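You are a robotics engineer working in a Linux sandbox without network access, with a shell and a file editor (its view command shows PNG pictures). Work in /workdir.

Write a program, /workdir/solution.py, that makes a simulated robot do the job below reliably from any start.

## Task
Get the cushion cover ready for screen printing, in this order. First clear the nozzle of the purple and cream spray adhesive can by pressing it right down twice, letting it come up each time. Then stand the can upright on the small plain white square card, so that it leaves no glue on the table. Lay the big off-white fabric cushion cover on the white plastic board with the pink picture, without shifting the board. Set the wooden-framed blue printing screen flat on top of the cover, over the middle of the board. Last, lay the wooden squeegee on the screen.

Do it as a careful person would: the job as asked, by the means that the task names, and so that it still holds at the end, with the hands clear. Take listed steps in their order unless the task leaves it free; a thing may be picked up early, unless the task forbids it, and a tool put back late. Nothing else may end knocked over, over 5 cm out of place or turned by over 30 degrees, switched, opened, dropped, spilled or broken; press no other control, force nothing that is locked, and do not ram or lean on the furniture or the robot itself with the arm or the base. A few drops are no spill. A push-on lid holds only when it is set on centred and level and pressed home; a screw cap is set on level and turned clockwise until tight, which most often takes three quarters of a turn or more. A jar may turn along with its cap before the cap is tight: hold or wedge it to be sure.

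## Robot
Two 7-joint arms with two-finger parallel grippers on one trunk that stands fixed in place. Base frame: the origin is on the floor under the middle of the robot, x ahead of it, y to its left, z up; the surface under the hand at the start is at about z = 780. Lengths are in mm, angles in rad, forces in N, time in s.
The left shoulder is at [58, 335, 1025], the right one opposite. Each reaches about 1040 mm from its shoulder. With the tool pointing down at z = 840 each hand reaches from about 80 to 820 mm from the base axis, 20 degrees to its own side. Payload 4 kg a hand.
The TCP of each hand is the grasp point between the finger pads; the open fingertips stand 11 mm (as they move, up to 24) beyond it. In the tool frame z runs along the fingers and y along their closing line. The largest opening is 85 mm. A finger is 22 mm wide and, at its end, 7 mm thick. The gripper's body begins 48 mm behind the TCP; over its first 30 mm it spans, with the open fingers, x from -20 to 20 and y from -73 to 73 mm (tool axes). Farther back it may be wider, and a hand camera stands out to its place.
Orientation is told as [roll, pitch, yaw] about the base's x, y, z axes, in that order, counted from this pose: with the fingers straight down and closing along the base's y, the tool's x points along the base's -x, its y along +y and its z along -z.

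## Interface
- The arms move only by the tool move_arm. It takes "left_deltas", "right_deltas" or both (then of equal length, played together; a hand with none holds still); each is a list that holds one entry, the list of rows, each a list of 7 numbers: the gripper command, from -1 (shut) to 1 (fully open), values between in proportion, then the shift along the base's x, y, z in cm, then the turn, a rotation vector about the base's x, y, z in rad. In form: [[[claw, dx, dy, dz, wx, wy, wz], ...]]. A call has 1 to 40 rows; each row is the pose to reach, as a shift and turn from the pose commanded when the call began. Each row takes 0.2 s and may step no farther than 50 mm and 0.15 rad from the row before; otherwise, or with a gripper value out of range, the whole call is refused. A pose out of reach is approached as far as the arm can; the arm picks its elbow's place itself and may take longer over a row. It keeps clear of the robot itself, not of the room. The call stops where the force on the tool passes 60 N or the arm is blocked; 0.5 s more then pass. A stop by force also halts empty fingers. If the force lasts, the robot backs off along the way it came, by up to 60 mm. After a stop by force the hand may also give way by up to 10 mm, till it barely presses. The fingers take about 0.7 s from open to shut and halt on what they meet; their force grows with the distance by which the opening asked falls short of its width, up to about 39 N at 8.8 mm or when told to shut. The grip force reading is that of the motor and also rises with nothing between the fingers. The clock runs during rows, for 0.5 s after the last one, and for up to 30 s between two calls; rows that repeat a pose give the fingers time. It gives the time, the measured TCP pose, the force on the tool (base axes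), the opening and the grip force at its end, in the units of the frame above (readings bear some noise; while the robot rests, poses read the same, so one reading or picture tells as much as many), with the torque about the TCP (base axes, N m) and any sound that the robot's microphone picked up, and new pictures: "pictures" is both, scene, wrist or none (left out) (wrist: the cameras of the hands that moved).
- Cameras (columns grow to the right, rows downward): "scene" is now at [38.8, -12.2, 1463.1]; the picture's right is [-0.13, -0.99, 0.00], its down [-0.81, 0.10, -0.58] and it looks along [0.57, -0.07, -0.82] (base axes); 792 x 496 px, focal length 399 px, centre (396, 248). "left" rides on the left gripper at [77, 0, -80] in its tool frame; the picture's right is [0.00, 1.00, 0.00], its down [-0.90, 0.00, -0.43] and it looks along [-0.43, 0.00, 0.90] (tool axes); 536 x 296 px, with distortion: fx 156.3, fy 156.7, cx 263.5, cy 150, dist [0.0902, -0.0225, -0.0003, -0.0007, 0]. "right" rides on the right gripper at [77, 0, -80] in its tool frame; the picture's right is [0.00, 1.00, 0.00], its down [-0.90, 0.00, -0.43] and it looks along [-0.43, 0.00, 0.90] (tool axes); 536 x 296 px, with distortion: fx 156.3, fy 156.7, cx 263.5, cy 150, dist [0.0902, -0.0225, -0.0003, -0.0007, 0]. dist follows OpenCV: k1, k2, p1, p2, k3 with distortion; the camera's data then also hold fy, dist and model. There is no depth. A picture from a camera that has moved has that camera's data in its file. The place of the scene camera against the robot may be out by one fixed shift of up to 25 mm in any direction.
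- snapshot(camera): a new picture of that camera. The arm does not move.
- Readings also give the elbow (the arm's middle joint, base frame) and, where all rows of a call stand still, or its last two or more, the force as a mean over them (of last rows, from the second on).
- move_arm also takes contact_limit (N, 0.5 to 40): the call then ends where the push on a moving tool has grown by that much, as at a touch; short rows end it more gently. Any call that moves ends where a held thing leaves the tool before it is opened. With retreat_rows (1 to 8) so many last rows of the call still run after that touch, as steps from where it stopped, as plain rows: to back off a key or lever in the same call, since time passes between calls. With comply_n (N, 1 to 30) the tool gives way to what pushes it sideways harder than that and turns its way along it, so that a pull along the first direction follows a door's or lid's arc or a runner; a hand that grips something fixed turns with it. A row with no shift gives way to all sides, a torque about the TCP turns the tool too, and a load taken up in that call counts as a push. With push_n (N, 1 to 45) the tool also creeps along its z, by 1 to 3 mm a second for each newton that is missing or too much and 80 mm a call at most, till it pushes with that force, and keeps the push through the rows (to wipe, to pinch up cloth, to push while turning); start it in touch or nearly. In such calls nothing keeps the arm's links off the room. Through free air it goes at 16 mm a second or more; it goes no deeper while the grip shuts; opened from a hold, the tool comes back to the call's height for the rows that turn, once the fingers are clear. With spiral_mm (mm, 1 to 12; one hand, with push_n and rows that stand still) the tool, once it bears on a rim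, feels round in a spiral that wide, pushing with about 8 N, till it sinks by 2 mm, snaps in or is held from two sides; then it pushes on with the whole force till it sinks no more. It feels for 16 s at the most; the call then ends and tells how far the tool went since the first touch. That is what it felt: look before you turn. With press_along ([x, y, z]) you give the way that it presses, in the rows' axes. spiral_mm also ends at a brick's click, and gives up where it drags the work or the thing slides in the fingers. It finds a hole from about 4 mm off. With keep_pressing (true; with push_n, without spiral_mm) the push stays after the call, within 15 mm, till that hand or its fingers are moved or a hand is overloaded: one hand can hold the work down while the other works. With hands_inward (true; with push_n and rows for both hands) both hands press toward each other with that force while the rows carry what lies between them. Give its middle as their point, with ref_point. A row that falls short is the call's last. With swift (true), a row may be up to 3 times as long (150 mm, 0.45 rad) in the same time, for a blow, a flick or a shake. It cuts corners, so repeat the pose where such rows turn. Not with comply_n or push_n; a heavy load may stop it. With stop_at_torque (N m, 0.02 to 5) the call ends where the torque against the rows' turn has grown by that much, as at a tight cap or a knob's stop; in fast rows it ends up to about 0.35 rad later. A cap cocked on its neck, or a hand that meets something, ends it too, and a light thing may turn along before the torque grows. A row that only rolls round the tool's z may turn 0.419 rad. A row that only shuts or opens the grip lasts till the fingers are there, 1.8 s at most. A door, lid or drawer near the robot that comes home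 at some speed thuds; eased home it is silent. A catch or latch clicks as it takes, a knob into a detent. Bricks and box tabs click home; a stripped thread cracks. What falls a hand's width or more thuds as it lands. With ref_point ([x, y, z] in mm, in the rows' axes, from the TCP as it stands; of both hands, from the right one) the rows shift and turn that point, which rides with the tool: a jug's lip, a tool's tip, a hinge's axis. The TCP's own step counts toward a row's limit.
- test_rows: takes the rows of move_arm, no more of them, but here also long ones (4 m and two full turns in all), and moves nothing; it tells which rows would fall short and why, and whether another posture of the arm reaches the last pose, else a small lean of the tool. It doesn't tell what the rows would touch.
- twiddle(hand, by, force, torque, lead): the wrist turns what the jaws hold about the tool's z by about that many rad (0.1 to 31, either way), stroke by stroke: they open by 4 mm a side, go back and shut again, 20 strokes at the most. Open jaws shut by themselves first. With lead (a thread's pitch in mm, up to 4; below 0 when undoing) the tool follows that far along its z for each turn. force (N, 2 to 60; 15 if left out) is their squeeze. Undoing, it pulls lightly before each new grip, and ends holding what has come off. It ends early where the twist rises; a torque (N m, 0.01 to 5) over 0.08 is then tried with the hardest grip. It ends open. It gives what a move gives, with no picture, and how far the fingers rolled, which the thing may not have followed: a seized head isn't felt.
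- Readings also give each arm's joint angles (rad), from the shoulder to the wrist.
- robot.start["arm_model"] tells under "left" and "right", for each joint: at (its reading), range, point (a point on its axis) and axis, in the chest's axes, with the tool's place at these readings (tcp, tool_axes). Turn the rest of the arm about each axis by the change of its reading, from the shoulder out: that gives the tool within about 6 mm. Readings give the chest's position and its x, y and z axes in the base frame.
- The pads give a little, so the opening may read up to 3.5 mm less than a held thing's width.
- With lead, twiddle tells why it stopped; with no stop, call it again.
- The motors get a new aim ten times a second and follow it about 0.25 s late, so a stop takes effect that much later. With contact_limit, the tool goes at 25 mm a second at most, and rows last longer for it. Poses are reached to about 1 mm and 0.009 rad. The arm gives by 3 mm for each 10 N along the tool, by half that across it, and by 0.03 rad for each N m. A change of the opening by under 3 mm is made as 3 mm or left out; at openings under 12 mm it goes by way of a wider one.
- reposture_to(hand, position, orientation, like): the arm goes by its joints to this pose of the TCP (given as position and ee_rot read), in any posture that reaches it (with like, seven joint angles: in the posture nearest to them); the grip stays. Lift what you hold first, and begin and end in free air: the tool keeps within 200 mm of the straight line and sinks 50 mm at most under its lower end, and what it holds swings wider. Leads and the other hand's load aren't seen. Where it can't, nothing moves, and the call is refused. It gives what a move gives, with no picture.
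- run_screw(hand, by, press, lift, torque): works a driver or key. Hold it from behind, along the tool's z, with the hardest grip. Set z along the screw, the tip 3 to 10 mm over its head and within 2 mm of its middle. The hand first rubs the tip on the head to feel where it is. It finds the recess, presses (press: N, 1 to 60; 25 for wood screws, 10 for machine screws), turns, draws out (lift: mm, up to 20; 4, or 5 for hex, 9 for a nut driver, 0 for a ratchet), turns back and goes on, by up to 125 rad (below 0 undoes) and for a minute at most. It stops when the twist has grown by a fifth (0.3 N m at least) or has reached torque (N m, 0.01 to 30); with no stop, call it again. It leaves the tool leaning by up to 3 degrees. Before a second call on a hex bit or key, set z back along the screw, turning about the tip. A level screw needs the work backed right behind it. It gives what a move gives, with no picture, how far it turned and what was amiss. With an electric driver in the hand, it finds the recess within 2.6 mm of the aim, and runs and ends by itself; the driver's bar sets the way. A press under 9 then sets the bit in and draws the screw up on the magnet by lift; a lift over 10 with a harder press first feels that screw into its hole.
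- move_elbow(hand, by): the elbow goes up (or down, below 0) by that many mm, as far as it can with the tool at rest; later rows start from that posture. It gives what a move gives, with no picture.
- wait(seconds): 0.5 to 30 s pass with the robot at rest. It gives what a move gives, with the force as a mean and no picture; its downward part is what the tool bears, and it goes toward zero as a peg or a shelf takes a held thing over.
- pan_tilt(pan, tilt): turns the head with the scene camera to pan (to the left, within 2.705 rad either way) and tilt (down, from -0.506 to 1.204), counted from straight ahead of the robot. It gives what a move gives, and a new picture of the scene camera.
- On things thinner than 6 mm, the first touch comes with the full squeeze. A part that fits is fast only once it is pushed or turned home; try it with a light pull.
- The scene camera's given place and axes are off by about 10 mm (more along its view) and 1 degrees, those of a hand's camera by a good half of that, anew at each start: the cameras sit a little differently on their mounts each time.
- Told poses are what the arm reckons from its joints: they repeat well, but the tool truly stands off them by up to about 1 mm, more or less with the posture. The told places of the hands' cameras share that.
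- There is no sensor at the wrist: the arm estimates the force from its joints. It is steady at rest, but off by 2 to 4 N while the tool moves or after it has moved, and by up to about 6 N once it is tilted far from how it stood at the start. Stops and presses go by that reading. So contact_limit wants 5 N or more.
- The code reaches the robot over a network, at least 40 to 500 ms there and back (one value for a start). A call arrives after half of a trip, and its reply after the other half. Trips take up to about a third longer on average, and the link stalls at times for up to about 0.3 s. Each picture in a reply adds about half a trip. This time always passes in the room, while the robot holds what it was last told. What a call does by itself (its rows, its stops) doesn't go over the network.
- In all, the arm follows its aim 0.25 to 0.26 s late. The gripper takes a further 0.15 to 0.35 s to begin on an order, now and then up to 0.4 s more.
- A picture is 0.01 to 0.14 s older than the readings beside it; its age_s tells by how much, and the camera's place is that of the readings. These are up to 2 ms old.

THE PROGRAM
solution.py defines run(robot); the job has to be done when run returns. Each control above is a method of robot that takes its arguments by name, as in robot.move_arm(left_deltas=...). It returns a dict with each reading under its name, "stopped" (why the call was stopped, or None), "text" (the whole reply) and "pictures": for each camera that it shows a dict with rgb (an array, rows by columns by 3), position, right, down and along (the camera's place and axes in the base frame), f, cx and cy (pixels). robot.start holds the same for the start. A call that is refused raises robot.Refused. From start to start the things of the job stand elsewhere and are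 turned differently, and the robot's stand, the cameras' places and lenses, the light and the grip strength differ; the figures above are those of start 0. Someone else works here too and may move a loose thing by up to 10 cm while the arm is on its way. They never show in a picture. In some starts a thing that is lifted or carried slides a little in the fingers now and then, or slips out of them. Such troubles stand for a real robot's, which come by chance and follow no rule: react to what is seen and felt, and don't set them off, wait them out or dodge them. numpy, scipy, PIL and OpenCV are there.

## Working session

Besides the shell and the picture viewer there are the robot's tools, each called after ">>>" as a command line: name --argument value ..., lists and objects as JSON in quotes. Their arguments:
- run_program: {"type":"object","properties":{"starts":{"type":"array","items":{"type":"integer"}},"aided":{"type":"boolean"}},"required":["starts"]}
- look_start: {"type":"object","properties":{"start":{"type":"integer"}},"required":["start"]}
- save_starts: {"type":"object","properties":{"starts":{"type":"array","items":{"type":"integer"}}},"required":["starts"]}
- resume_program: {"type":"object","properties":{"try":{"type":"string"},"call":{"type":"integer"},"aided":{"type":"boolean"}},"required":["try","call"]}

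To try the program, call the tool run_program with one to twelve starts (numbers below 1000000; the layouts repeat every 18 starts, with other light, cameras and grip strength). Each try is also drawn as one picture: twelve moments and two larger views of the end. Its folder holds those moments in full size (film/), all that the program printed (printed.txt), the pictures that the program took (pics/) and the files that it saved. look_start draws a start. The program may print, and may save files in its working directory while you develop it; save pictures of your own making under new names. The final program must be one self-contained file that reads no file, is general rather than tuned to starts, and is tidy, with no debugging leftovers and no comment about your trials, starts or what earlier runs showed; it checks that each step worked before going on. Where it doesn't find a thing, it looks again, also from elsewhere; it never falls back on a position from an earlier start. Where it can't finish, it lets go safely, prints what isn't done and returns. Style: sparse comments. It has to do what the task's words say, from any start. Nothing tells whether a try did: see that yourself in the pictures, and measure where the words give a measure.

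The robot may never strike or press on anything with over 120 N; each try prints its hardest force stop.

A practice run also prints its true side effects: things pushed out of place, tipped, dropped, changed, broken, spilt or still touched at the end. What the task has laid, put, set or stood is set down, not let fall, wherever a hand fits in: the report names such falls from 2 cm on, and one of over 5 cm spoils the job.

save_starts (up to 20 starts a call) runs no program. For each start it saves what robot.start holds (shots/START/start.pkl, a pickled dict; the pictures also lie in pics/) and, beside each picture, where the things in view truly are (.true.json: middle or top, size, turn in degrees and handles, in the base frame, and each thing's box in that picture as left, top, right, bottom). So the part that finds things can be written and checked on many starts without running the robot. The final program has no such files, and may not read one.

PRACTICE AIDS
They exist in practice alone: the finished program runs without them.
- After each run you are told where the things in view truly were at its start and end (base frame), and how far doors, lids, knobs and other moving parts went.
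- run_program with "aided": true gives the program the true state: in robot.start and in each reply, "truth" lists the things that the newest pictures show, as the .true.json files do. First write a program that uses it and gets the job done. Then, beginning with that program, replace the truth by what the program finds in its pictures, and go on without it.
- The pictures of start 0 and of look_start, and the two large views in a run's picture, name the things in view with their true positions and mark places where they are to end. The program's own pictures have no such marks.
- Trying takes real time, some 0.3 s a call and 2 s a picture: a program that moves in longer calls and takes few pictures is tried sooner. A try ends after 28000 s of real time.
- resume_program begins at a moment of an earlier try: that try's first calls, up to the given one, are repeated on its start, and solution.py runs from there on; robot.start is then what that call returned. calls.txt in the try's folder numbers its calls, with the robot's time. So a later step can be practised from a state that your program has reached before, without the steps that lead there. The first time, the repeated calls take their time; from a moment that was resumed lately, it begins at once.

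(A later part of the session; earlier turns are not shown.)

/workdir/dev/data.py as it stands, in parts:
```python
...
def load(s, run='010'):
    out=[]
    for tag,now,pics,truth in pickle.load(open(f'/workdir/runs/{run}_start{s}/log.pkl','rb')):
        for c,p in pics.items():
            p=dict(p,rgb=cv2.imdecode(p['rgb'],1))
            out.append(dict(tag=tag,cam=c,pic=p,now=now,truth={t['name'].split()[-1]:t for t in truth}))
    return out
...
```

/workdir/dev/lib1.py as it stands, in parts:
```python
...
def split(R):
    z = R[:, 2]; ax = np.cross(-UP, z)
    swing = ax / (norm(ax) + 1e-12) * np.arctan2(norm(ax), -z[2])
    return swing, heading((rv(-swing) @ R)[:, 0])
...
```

>>> run_program --starts '[90211,135790,271832,314163,467021,577216,693151,707119,866026,999998]'

```text
start 90211: the program ran to its end; ended at 323 s after 203 calls; force stops 0; side effects: none; picture: runs/037_start90211/film.png
truly, at the start (base frame, mm): spray nozzle middle [803.0, 121.0, 1009.0], slid to -0.0 (shut 0.0, open 3.0); spray adhesive can middle [803.0, 121.0, 888.0], turned 6.0 degrees; test card middle [1007.0, -10.0, 781.0], turned -156.0 degrees; calico cushion cover middle [533.0, -314.0, 781.0], its own corners [[776.0, -553.0, 782.0], [777.0, -83.0, 781.0], [291.0, -83.0, 782.0], [289.0, -550.0, 782.0]], 100% lying open; plastic board middle [546.0, 134.0, 781.0], turned 90.0 degrees; printing screen middle [467.0, 519.0, 791.0], turned -172.0 degrees; squeegee middle [740.0, 394.0, 791.0], turned 90.0 degrees
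truly, at the end (base frame, mm): spray nozzle middle [972.0, -26.0, 1010.0], slid to -0.0 (shut 0.0, open 3.0); spray adhesive can middle [972.0, -26.0, 890.0], turned -8.0 degrees; test card middle [1007.0, -10.0, 781.0], turned -156.0 degrees; calico cushion cover middle [536.0, 139.0, 782.0], its own corners [[779.0, -99.0, 781.0], [772.0, 362.0, 781.0], [310.0, 362.0, 783.0], [292.0, -95.0, 781.0]], 100% lying open; printing screen middle [546.0, 132.0, 795.0], turned -90.0 degrees; squeegee middle [547.0, 130.0, 796.0], turned 90.0 degrees; masking tape roll middle [543.0, -629.0, 803.0], turned 110.0 degrees
truly, parts that move: spray nozzle slides from 0 (shut) to 3 (open) mm: -0 at the start, -0 to 3 on the way, -0 at the end

start 135790: the program ran to its end; ended at 284 s after 184 calls; force stops 0; side effects: none; picture: runs/037_start135790/film.png
truly, at the start (base frame, mm): spray nozzle middle [561.0, -107.0, 1009.0], slid to -0.0 (shut 0.0, open 3.0); spray adhesive can middle [561.0, -107.0, 888.0], turned -6.0 degrees; test card middle [328.0, 132.0, 781.0], turned 29.0 degrees; calico cushion cover middle [867.0, 514.0, 781.0], its own corners [[624.0, 753.0, 782.0], [623.0, 283.0, 781.0], [1110.0, 283.0, 782.0], [1111.0, 750.0, 782.0]], 100% lying open; plastic board middle [905.0, 121.0, 781.0], turned 92.0 degrees; printing screen middle [947.0, -326.0, 791.0], turned 88.0 degrees; squeegee middle [660.0, -194.0, 791.0], turned -90.0 degrees
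truly, at the end (base frame, mm): spray nozzle middle [329.0, 131.0, 1010.0], slid to -0.0 (shut 0.0, open 3.0); spray adhesive can middle [329.0, 131.0, 890.0], turned -36.0 degrees; test card middle [328.0, 132.0, 781.0], turned 29.0 degrees; calico cushion cover middle [892.0, 106.0, 783.0], its own corners [[657.0, 350.0, 781.0], [652.0, -119.0, 783.0], [1113.0, -132.0, 781.0], [1144.0, 333.0, 782.0]], 100% lying open; printing screen middle [907.0, 121.0, 795.0], turned 93.0 degrees; squeegee middle [907.0, 119.0, 796.0], turned 17.0 degrees
truly, parts that move: spray nozzle slides from 0 (shut) to 3 (open) mm: -0 at the start, -0 to 3 on the way, -0 at the end

start 271832: the program ran to its end; ended at 327 s after 184 calls; force stops 0; side effects: none; picture: runs/037_start271832/film.png
truly, at the start (base frame, mm): spray nozzle middle [938.0, 134.0, 1009.0], slid to -0.0 (shut 0.0, open 3.0); spray adhesive can middle [938.0, 134.0, 888.0], turned -154.0 degrees; test card middle [919.0, -56.0, 781.0], turned -68.0 degrees; calico cushion cover middle [433.0, -314.0, 781.0], its own corners [[676.0, -553.0, 782.0], [677.0, -83.0, 781.0], [191.0, -83.0, 782.0], [189.0, -550.0, 782.0]], 100% lying open; plastic board middle [356.0, 177.0, 781.0], turned -90.0 degrees; printing screen middle [464.0, 663.0, 791.0], turned 90.0 degrees; squeegee middle [640.0, 394.0, 791.0], turned 90.0 degrees
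truly, at the end (base frame, mm): spray nozzle middle [908.0, -49.0, 1010.0], slid to -0.0 (shut 0.0, open 3.0); spray adhesive can middle [908.0, -49.0, 890.0], turned -165.0 degrees; test card middle [919.0, -56.0, 781.0], turned -68.0 degrees; calico cushion cover middle [370.0, 180.0, 783.0], its own corners [[618.0, -50.0, 782.0], [583.0, 399.0, 781.0], [141.0, 403.0, 760.0], [134.0, -57.0, 766.0]], 99% lying open; printing screen middle [356.0, 178.0, 795.0], turned 91.0 degrees; squeegee middle [360.0, 178.0, 796.0], turned 90.0 degrees; masking tape roll middle [443.0, -629.0, 803.0], turned 110.0 degrees
truly, parts that move: spray nozzle slides from 0 (shut) to 3 (open) mm: -0 at the start, -0 to -0 on the way, -0 at the end

start 314163: the program ran to its end; ended at 317 s after 191 calls; force stops 0; side effects: none; picture: runs/037_start314163/film.png
truly, at the start (base frame, mm): spray nozzle middle [814.0, 149.0, 1009.0], slid to -0.0 (shut 0.0, open 3.0); spray adhesive can middle [814.0, 149.0, 888.0], turned 68.0 degrees; test card middle [900.0, -113.0, 781.0], turned -21.0 degrees; calico cushion cover middle [483.0, -364.0, 781.0], its own corners [[726.0, -603.0, 782.0], [727.0, -133.0, 781.0], [240.0, -133.0, 782.0], [239.0, -600.0, 782.0]], 100% lying open; plastic board middle [529.0, 46.0, 781.0], turned 88.0 degrees; printing screen middle [389.0, 475.0, 791.0], turned 38.0 degrees; squeegee middle [690.0, 344.0, 791.0], turned 90.0 degrees
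truly, at the end (base frame, mm): spray nozzle middle [903.0, -112.0, 1010.0], slid to -0.0 (shut 0.0, open 3.0); spray adhesive can middle [903.0, -112.0, 890.0], turned 50.0 degrees; test card middle [900.0, -113.0, 781.0], turned -21.0 degrees; calico cushion cover middle [517.0, 48.0, 782.0], its own corners [[758.0, -191.0, 782.0], [753.0, 271.0, 781.0], [293.0, 275.0, 784.0], [271.0, -183.0, 785.0]], 100% lying open; printing screen middle [529.0, 46.0, 795.0], turned 88.0 degrees; squeegee middle [529.0, 43.0, 796.0], turned -3.0 degrees; masking tape roll middle [493.0, -679.0, 803.0], turned 110.0 degrees
truly, parts that move: spray nozzle slides from 0 (shut) to 3 (open) mm: -0 at the start, -0 to 3 on the way, -0 at the end

start 467021: the program ran to its end; ended at 335 s after 180 calls; force stops 0; side effects: none; picture: runs/037_start467021/film.png
truly, at the start (base frame, mm): spray nozzle middle [790.0, 160.0, 1009.0], slid to -0.0 (shut 0.0, open 3.0); spray adhesive can middle [790.0, 160.0, 888.0], turned 30.0 degrees; test card middle [860.0, -159.0, 781.0], turned 12.0 degrees; calico cushion cover middle [483.0, -314.0, 781.0], its own corners [[726.0, -553.0, 782.0], [727.0, -83.0, 781.0], [240.0, -83.0, 782.0], [239.0, -550.0, 782.0]], 100% lying open; plastic board middle [496.0, 134.0, 781.0], turned 90.0 degrees; printing screen middle [400.0, 599.0, 791.0], turned -104.0 degrees; squeegee middle [690.0, 394.0, 791.0], turned 90.0 degrees
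truly, at the end (base frame, mm): spray nozzle middle [861.0, -156.0, 1010.0], slid to -0.0 (shut 0.0, open 3.0); spray adhesive can middle [861.0, -156.0, 890.0], turned 7.0 degrees; test card middle [860.0, -159.0, 781.0], turned 12.0 degrees; calico cushion cover middle [484.0, 136.0, 783.0], its own corners [[725.0, -101.0, 783.0], [687.0, 356.0, 781.0], [266.0, 368.0, 781.0], [238.0, -93.0, 786.0]], 99% lying open; printing screen middle [496.0, 136.0, 795.0], turned -90.0 degrees; squeegee middle [498.0, 135.0, 796.0], turned 90.0 degrees; masking tape roll middle [493.0, -629.0, 803.0], turned 110.0 degrees
truly, parts that move: spray nozzle slides from 0 (shut) to 3 (open) mm: -0 at the start, -0 to 3 on the way, -0 at the end

start 577216: the program ran to its end; ended at 291 s after 184 calls; force stops 0; side effects: none; picture: runs/037_start577216/film.png
truly, at the start (base frame, mm): spray nozzle middle [920.0, 75.0, 1009.0], slid to -0.0 (shut 0.0, open 3.0); spray adhesive can middle [920.0, 75.0, 888.0], turned 165.0 degrees; test card middle [698.0, -25.0, 781.0], turned 0.0 degrees; calico cushion cover middle [433.0, -364.0, 781.0], its own corners [[676.0, -603.0, 782.0], [677.0, -133.0, 781.0], [190.0, -133.0, 781.0], [189.0, -600.0, 782.0]], 100% lying open; plastic board middle [336.0, 96.0, 781.0], turned 94.0 degrees; printing screen middle [396.0, 434.0, 791.0], turned 90.0 degrees; squeegee middle [640.0, 344.0, 791.0], turned 90.0 degrees
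truly, at the end (base frame, mm): spray nozzle middle [743.0, -26.0, 1010.0], slid to -0.0 (shut 0.0, open 3.0); spray adhesive can middle [743.0, -26.0, 890.0], turned 153.0 degrees; test card middle [698.0, -25.0, 781.0], turned -1.0 degrees; calico cushion cover middle [367.0, 101.0, 782.0], its own corners [[610.0, -138.0, 783.0], [600.0, 321.0, 793.0], [141.0, 325.0, 757.0], [126.0, -132.0, 763.0]], 100% lying open; plastic board middle [336.0, 96.0, 781.0], turned 94.0 degrees; printing screen middle [335.0, 96.0, 795.0], turned 95.0 degrees; squeegee middle [335.0, 95.0, 796.0], turned 95.0 degrees; masking tape roll middle [443.0, -679.0, 803.0], turned 110.0 degrees
truly, parts that move: spray nozzle slides from 0 (shut) to 3 (open) mm: -0 at the start, -0 to 3 on the way, -0 at the end

start 693151: the program ran to its end; ended at 322 s after 196 calls; force stops 0; side effects: none; picture: runs/037_start693151/film.png
truly, at the start (base frame, mm): spray nozzle middle [768.0, 181.0, 1009.0], slid to -0.0 (shut 0.0, open 3.0); spray adhesive can middle [768.0, 181.0, 888.0], turned 19.0 degrees; test card middle [943.0, 56.0, 781.0], turned -1.0 degrees; calico cushion cover middle [483.0, -314.0, 781.0], its own corners [[726.0, -553.0, 782.0], [727.0, -83.0, 781.0], [240.0, -83.0, 782.0], [239.0, -550.0, 782.0]], 100% lying open; plastic board middle [496.0, 134.0, 781.0], turned 90.0 degrees; printing screen middle [378.0, 553.0, 791.0], turned 25.0 degrees; squeegee middle [690.0, 394.0, 791.0], turned 90.0 degrees
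truly, at the end (base frame, mm): spray nozzle middle [945.0, 57.0, 1010.0], slid to -0.0 (shut 0.0, open 3.0); spray adhesive can middle [945.0, 57.0, 890.0], turned 31.0 degrees; test card middle [943.0, 56.0, 781.0], turned -1.0 degrees; calico cushion cover middle [486.0, 136.0, 783.0], its own corners [[727.0, -102.0, 783.0], [709.0, 362.0, 781.0], [268.0, 367.0, 790.0], [240.0, -95.0, 783.0]], 99% lying open; printing screen middle [492.0, 133.0, 795.0], turned -90.0 degrees; squeegee middle [496.0, 133.0, 796.0], turned 121.0 degrees; masking tape roll middle [493.0, -629.0, 803.0], turned 110.0 degrees
truly, parts that move: spray nozzle slides from 0 (shut) to 3 (open) mm: -0 at the start, -0 to 3 on the way, -0 at the end

start 707119: the program ran to its end; ended at 282 s after 195 calls; force stops 0; side effects: none; picture: runs/037_start707119/film.png
truly, at the start (base frame, mm): spray nozzle middle [768.0, 181.0, 1009.0], slid to -0.0 (shut 0.0, open 3.0); spray adhesive can middle [768.0, 181.0, 888.0], turned 19.0 degrees; test card middle [943.0, 56.0, 781.0], turned -1.0 degrees; calico cushion cover middle [483.0, -314.0, 781.0], its own corners [[726.0, -553.0, 782.0], [727.0, -83.0, 781.0], [240.0, -83.0, 782.0], [239.0, -550.0, 782.0]], 100% lying open; plastic board middle [496.0, 134.0, 781.0], turned 90.0 degrees; printing screen middle [378.0, 553.0, 791.0], turned 25.0 degrees; squeegee middle [690.0, 394.0, 791.0], turned 90.0 degrees
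truly, at the end (base frame, mm): spray nozzle middle [945.0, 56.0, 1010.0], slid to -0.0 (shut 0.0, open 3.0); spray adhesive can middle [945.0, 56.0, 890.0], turned 31.0 degrees; test card middle [943.0, 56.0, 781.0], turned -1.0 degrees; calico cushion cover middle [484.0, 137.0, 783.0], its own corners [[722.0, -103.0, 784.0], [713.0, 362.0, 782.0], [275.0, 372.0, 783.0], [235.0, -90.0, 783.0]], 100% lying open; printing screen middle [496.0, 132.0, 795.0], turned -90.0 degrees; squeegee middle [498.0, 132.0, 796.0], turned 121.0 degrees; masking tape roll middle [493.0, -629.0, 803.0], turned 110.0 degrees
truly, parts that move: spray nozzle slides from 0 (shut) to 3 (open) mm: -0 at the start, -0 to 3 on the way, -0 at the end

start 866026: the program ran to its end; ended at 279 s after 182 calls; force stops 0; side effects: none; picture: runs/037_start866026/film.png
truly, at the start (base frame, mm): spray nozzle middle [920.0, 75.0, 1009.0], slid to -0.0 (shut 0.0, open 3.0); spray adhesive can middle [920.0, 75.0, 888.0], turned 165.0 degrees; test card middle [698.0, -25.0, 781.0], turned 0.0 degrees; calico cushion cover middle [433.0, -364.0, 781.0], its own corners [[676.0, -603.0, 782.0], [677.0, -133.0, 781.0], [190.0, -133.0, 781.0], [189.0, -600.0, 782.0]], 100% lying open; plastic board middle [336.0, 96.0, 781.0], turned 94.0 degrees; printing screen middle [396.0, 434.0, 791.0], turned 90.0 degrees; squeegee middle [640.0, 344.0, 791.0], turned 90.0 degrees
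truly, at the end (base frame, mm): spray nozzle middle [741.0, -25.0, 1010.0], slid to -0.0 (shut 0.0, open 3.0); spray adhesive can middle [741.0, -25.0, 890.0], turned 153.0 degrees; test card middle [698.0, -25.0, 781.0], turned -1.0 degrees; calico cushion cover middle [363.0, 98.0, 783.0], its own corners [[600.0, -139.0, 788.0], [577.0, 314.0, 781.0], [154.0, 332.0, 775.0], [116.0, -126.0, 765.0]], 98% lying open; plastic board middle [336.0, 96.0, 781.0], turned 94.0 degrees; printing screen middle [335.0, 97.0, 795.0], turned 94.0 degrees; squeegee middle [337.0, 96.0, 797.0], turned 94.0 degrees; masking tape roll middle [443.0, -679.0, 803.0], turned 110.0 degrees
truly, parts that move: spray nozzle slides from 0 (shut) to 3 (open) mm: -0 at the start, -0 to 3 on the way, -0 at the end

start 999998: the program ran to its end; ended at 280 s after 173 calls; force stops 0; side effects: none; picture: runs/037_start999998/film.png
truly, at the start (base frame, mm): spray nozzle middle [751.0, 1.0, 1009.0], slid to -0.0 (shut 0.0, open 3.0); spray adhesive can middle [751.0, 1.0, 888.0], turned 90.0 degrees; test card middle [850.0, -409.0, 781.0], turned -12.0 degrees; calico cushion cover middle [433.0, -414.0, 781.0], its own corners [[676.0, -653.0, 782.0], [677.0, -183.0, 781.0], [190.0, -183.0, 782.0], [189.0, -650.0, 782.0]], 100% lying open; plastic board middle [481.0, 14.0, 781.0], turned 91.0 degrees; printing screen middle [371.0, 547.0, 791.0], turned -84.0 degrees; squeegee middle [640.0, 294.0, 791.0], turned 90.0 degrees
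truly, at the end (base frame, mm): spray nozzle middle [850.0, -406.0, 1010.0], slid to -0.0 (shut 0.0, open 3.0); spray adhesive can middle [850.0, -406.0, 890.0], turned 59.0 degrees; test card middle [850.0, -409.0, 781.0], turned -12.0 degrees; calico cushion cover middle [474.0, 22.0, 782.0], its own corners [[716.0, -217.0, 782.0], [705.0, 242.0, 794.0], [246.0, 248.0, 785.0], [229.0, -212.0, 782.0]], 100% lying open; printing screen middle [480.0, 12.0, 795.0], turned -89.0 degrees; squeegee middle [481.0, 12.0, 796.0], turned 91.0 degrees
truly, parts that move: spray nozzle slides from 0 (shut) to 3 (open) mm: -0 at the start, -0 to 3 on the way, -0 at the end
```

```bash
cd /workdir && cat runs/037_start*/printed.txt; sed -n 12,27p runs/037_start271832/calls.txt | tr '\n' ';'; echo; python - <<'EOF'
import glob,json,cv2,numpy as np
ims=[]
for d in sorted(glob.glob('runs/037_start*')):
    s=int(d.split('start')[1]); calls=[l.split() for l in open(d+'/calls.txt') if l[0].isdigit()]
    snaps=[k for k,c in enumerate(calls) if c[3] in('snapshot','pan_tilt')]
    pics=sorted(f for f in glob.glob(d+'/pics/*.json') if '/000_' not in f)
    can=0
    for k,p in zip(snaps,pics):
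        if 'scene' in p: continue
        j=json.load(open(p)); pos,down,along=(np.array(j[x]) for x in('position','down','along'))
        x=-0.9*down-0.43*along; z=-0.43*down+0.9*along; tcp=pos-77*x+80*z
        can+=calls[k-1][3]=='move_arm' and abs(tcp[2]-920)<6 and z[2]>-0.4
    print(s,'L%d'%(s%18),'flat grips',sum(c[3]=='test_rows' for c in calls),'can grips',can)
    im=cv2.imread(sorted(glob.glob(d+'/pics/*scene.png'))[-1])[90:480,220:570]
    im=cv2.resize(im,None,fx=0.8,fy=0.8,interpolation=cv2.INTER_AREA)
    cv2.putText(im,str(s),(5,20),0,0.7,(0,255,255),2); ims.append(im)
cv2.imwrite('/tmp/m.png',np.vstack([np.hstack(ims[i:i+5]) for i in (0,5)]))
EOF
```

```text
12 34.5 s reposture_to;13 35.0 s snapshot;14 35.6 s snapshot;15 36.3 s snapshot;16 39.6 s move_arm;17 40.0 s snapshot;18 40.5 s snapshot;19 41.1 s snapshot;20 44.7 s move_arm;21 46.2 s move_arm;22 47.9 s move_arm;23 51.0 s move_arm;24 52.5 s move_arm;25 54.1 s move_arm;26 56.5 s move_arm;27 57.7 s move_arm;
135790 L16 flat grips 4 can grips 1
271832 L14 flat grips 4 can grips 1
314163 L9 flat grips 4 can grips 1
467021 L11 flat grips 4 can grips 1
577216 L10 flat grips 4 can grips 1
693151 L7 flat grips 4 can grips 1
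707119 L7 flat grips 4 can grips 1
866026 L10 flat grips 4 can grips 1
90211 L13 flat grips 5 can grips 1
999998 L8 flat grips 3 can grips 1
```

View /tmp/m.png

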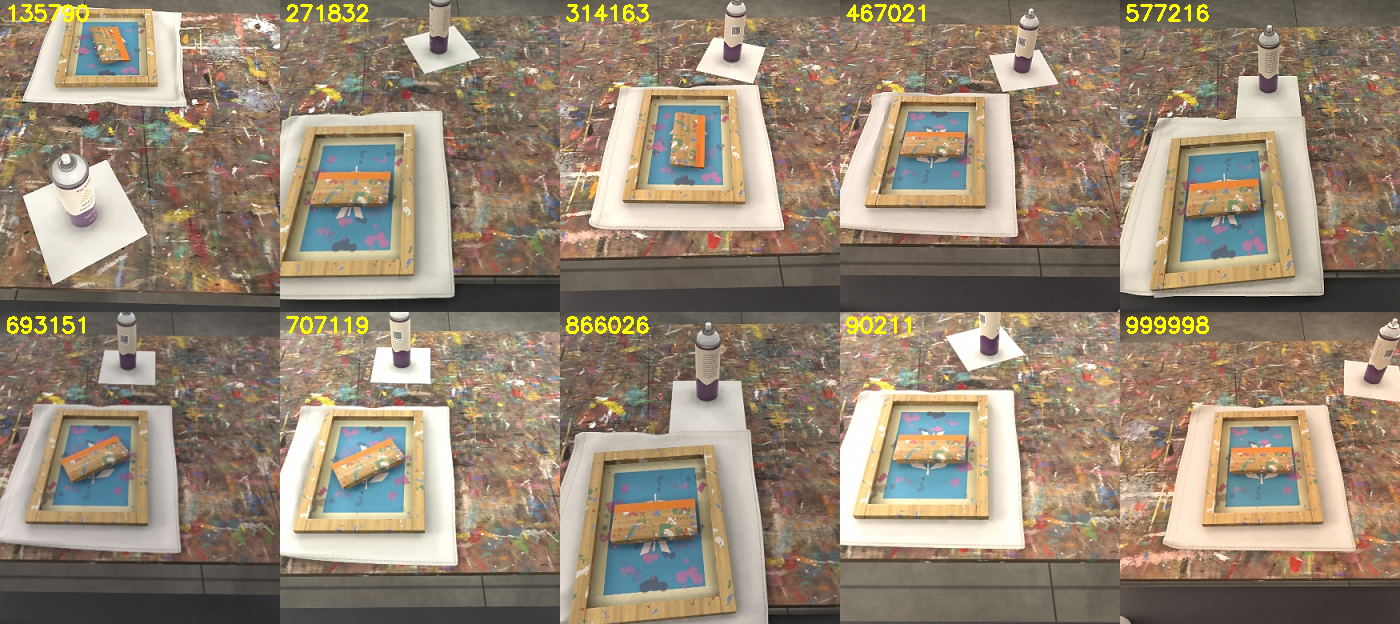

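```bash
cd /workdir && cat > solution.py <<'EOF'
def run(robot):
    s = robot.start
    print({h: (s[h + "_position"], s[h + "_contact_force"]) for h in ("left", "right")})
    for camera in ("scene", "left", "right"):
        r = robot.snapshot(camera=camera)
        print(camera, [t["now"] for t in r.get("truth", []) if "nozzle" in t["name"]])
EOF
```

```text
(no output)
```

>>> resume_program --try "037_start271832" --call 21 --aided true

```text
start 271832: the program ran to its end; ended at 48 s after 3 calls; force stops 0; side effects: spray button was pressed out of turn; spray button is still touched; picture: runs/038_start271832/film.png
truly, at the start (base frame, mm): spray nozzle middle [938.0, 134.0, 1009.0], slid to -0.0 (shut 0.0, open 3.0); spray adhesive can middle [938.0, 134.0, 888.0], turned -154.0 degrees; test card middle [919.0, -56.0, 781.0], turned -68.0 degrees; calico cushion cover middle [433.0, -314.0, 781.0], its own corners [[676.0, -553.0, 782.0], [677.0, -83.0, 781.0], [191.0, -83.0, 782.0], [189.0, -550.0, 782.0]], 100% lying open; plastic board middle [356.0, 177.0, 781.0], turned -90.0 degrees; printing screen middle [464.0, 663.0, 791.0], turned 90.0 degrees; squeegee middle [640.0, 394.0, 791.0], turned 90.0 degrees
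truly, at the end (base frame, mm): spray adhesive can middle [939.0, 134.0, 889.0], turned -154.0 degrees; test card middle [919.0, -56.0, 781.0], turned -68.0 degrees; calico cushion cover middle [433.0, -314.0, 781.0], its own corners [[676.0, -553.0, 782.0], [677.0, -83.0, 781.0], [191.0, -83.0, 782.0], [189.0, -550.0, 782.0]], 100% lying open; plastic board middle [356.0, 177.0, 781.0], turned -90.0 degrees; printing screen middle [464.0, 663.0, 791.0], turned 90.0 degrees; squeegee middle [640.0, 394.0, 791.0], turned 90.0 degrees; masking tape roll middle [443.0, -629.0, 803.0], turned 110.0 degrees
truly, parts that move: spray nozzle slides from 0 (shut) to 3 (open) mm: -0 at the start, -0 to 3 on the way, 3 at the end
{'left': ([931.6, 135.8, 1023.0], [-1.1, 1.3, 18.6]), 'right': ([519.4, -449.9, 1150.1], [-1.3, -0.1, -0.2])}
scene [3.0]
left [3.0]
right []
```

>>> resume_program --try "037_start271832" --call 24 --aided true

```text
start 271832: the program ran to its end; ended at 54 s after 3 calls; force stops 0; side effects: spray button is still touched; picture: runs/039_start271832/film.png
truly, at the start (base frame, mm): spray nozzle middle [938.0, 134.0, 1009.0], slid to -0.0 (shut 0.0, open 3.0); spray adhesive can middle [938.0, 134.0, 888.0], turned -154.0 degrees; test card middle [919.0, -56.0, 781.0], turned -68.0 degrees; calico cushion cover middle [433.0, -314.0, 781.0], its own corners [[676.0, -553.0, 782.0], [677.0, -83.0, 781.0], [191.0, -83.0, 782.0], [189.0, -550.0, 782.0]], 100% lying open; plastic board middle [356.0, 177.0, 781.0], turned -90.0 degrees; printing screen middle [464.0, 663.0, 791.0], turned 90.0 degrees; squeegee middle [640.0, 394.0, 791.0], turned 90.0 degrees
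truly, at the end (base frame, mm): spray adhesive can middle [939.0, 134.0, 889.0], turned -154.0 degrees; test card middle [919.0, -56.0, 781.0], turned -68.0 degrees; calico cushion cover middle [433.0, -314.0, 781.0], its own corners [[676.0, -553.0, 782.0], [677.0, -83.0, 781.0], [191.0, -83.0, 782.0], [189.0, -550.0, 782.0]], 100% lying open; plastic board middle [356.0, 177.0, 781.0], turned -90.0 degrees; printing screen middle [464.0, 663.0, 791.0], turned 90.0 degrees; squeegee middle [640.0, 394.0, 791.0], turned 90.0 degrees; masking tape roll middle [443.0, -629.0, 803.0], turned 110.0 degrees
truly, parts that move: spray nozzle slides from 0 (shut) to 3 (open) mm: -0 at the start, -0 to -0 on the way, -0 at the end
{'left': ([932.6, 135.5, 1023.1], [-0.8, 0.8, 19.5]), 'right': ([519.4, -449.8, 1150.1], [-1.2, -0.1, 0.3])}
scene []
left []
right []
```

```bash
cd /workdir && cp /tmp/final_candidate1.py solution.py && md5sum solution.py runs/037_start90211/solution.py runs/033_start504/solution.py
```

```text
e74b33b55e1588a6336f0c7b7b408920  solution.py
e74b33b55e1588a6336f0c7b7b408920  runs/037_start90211/solution.py
e74b33b55e1588a6336f0c7b7b408920  runs/033_start504/solution.py
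```

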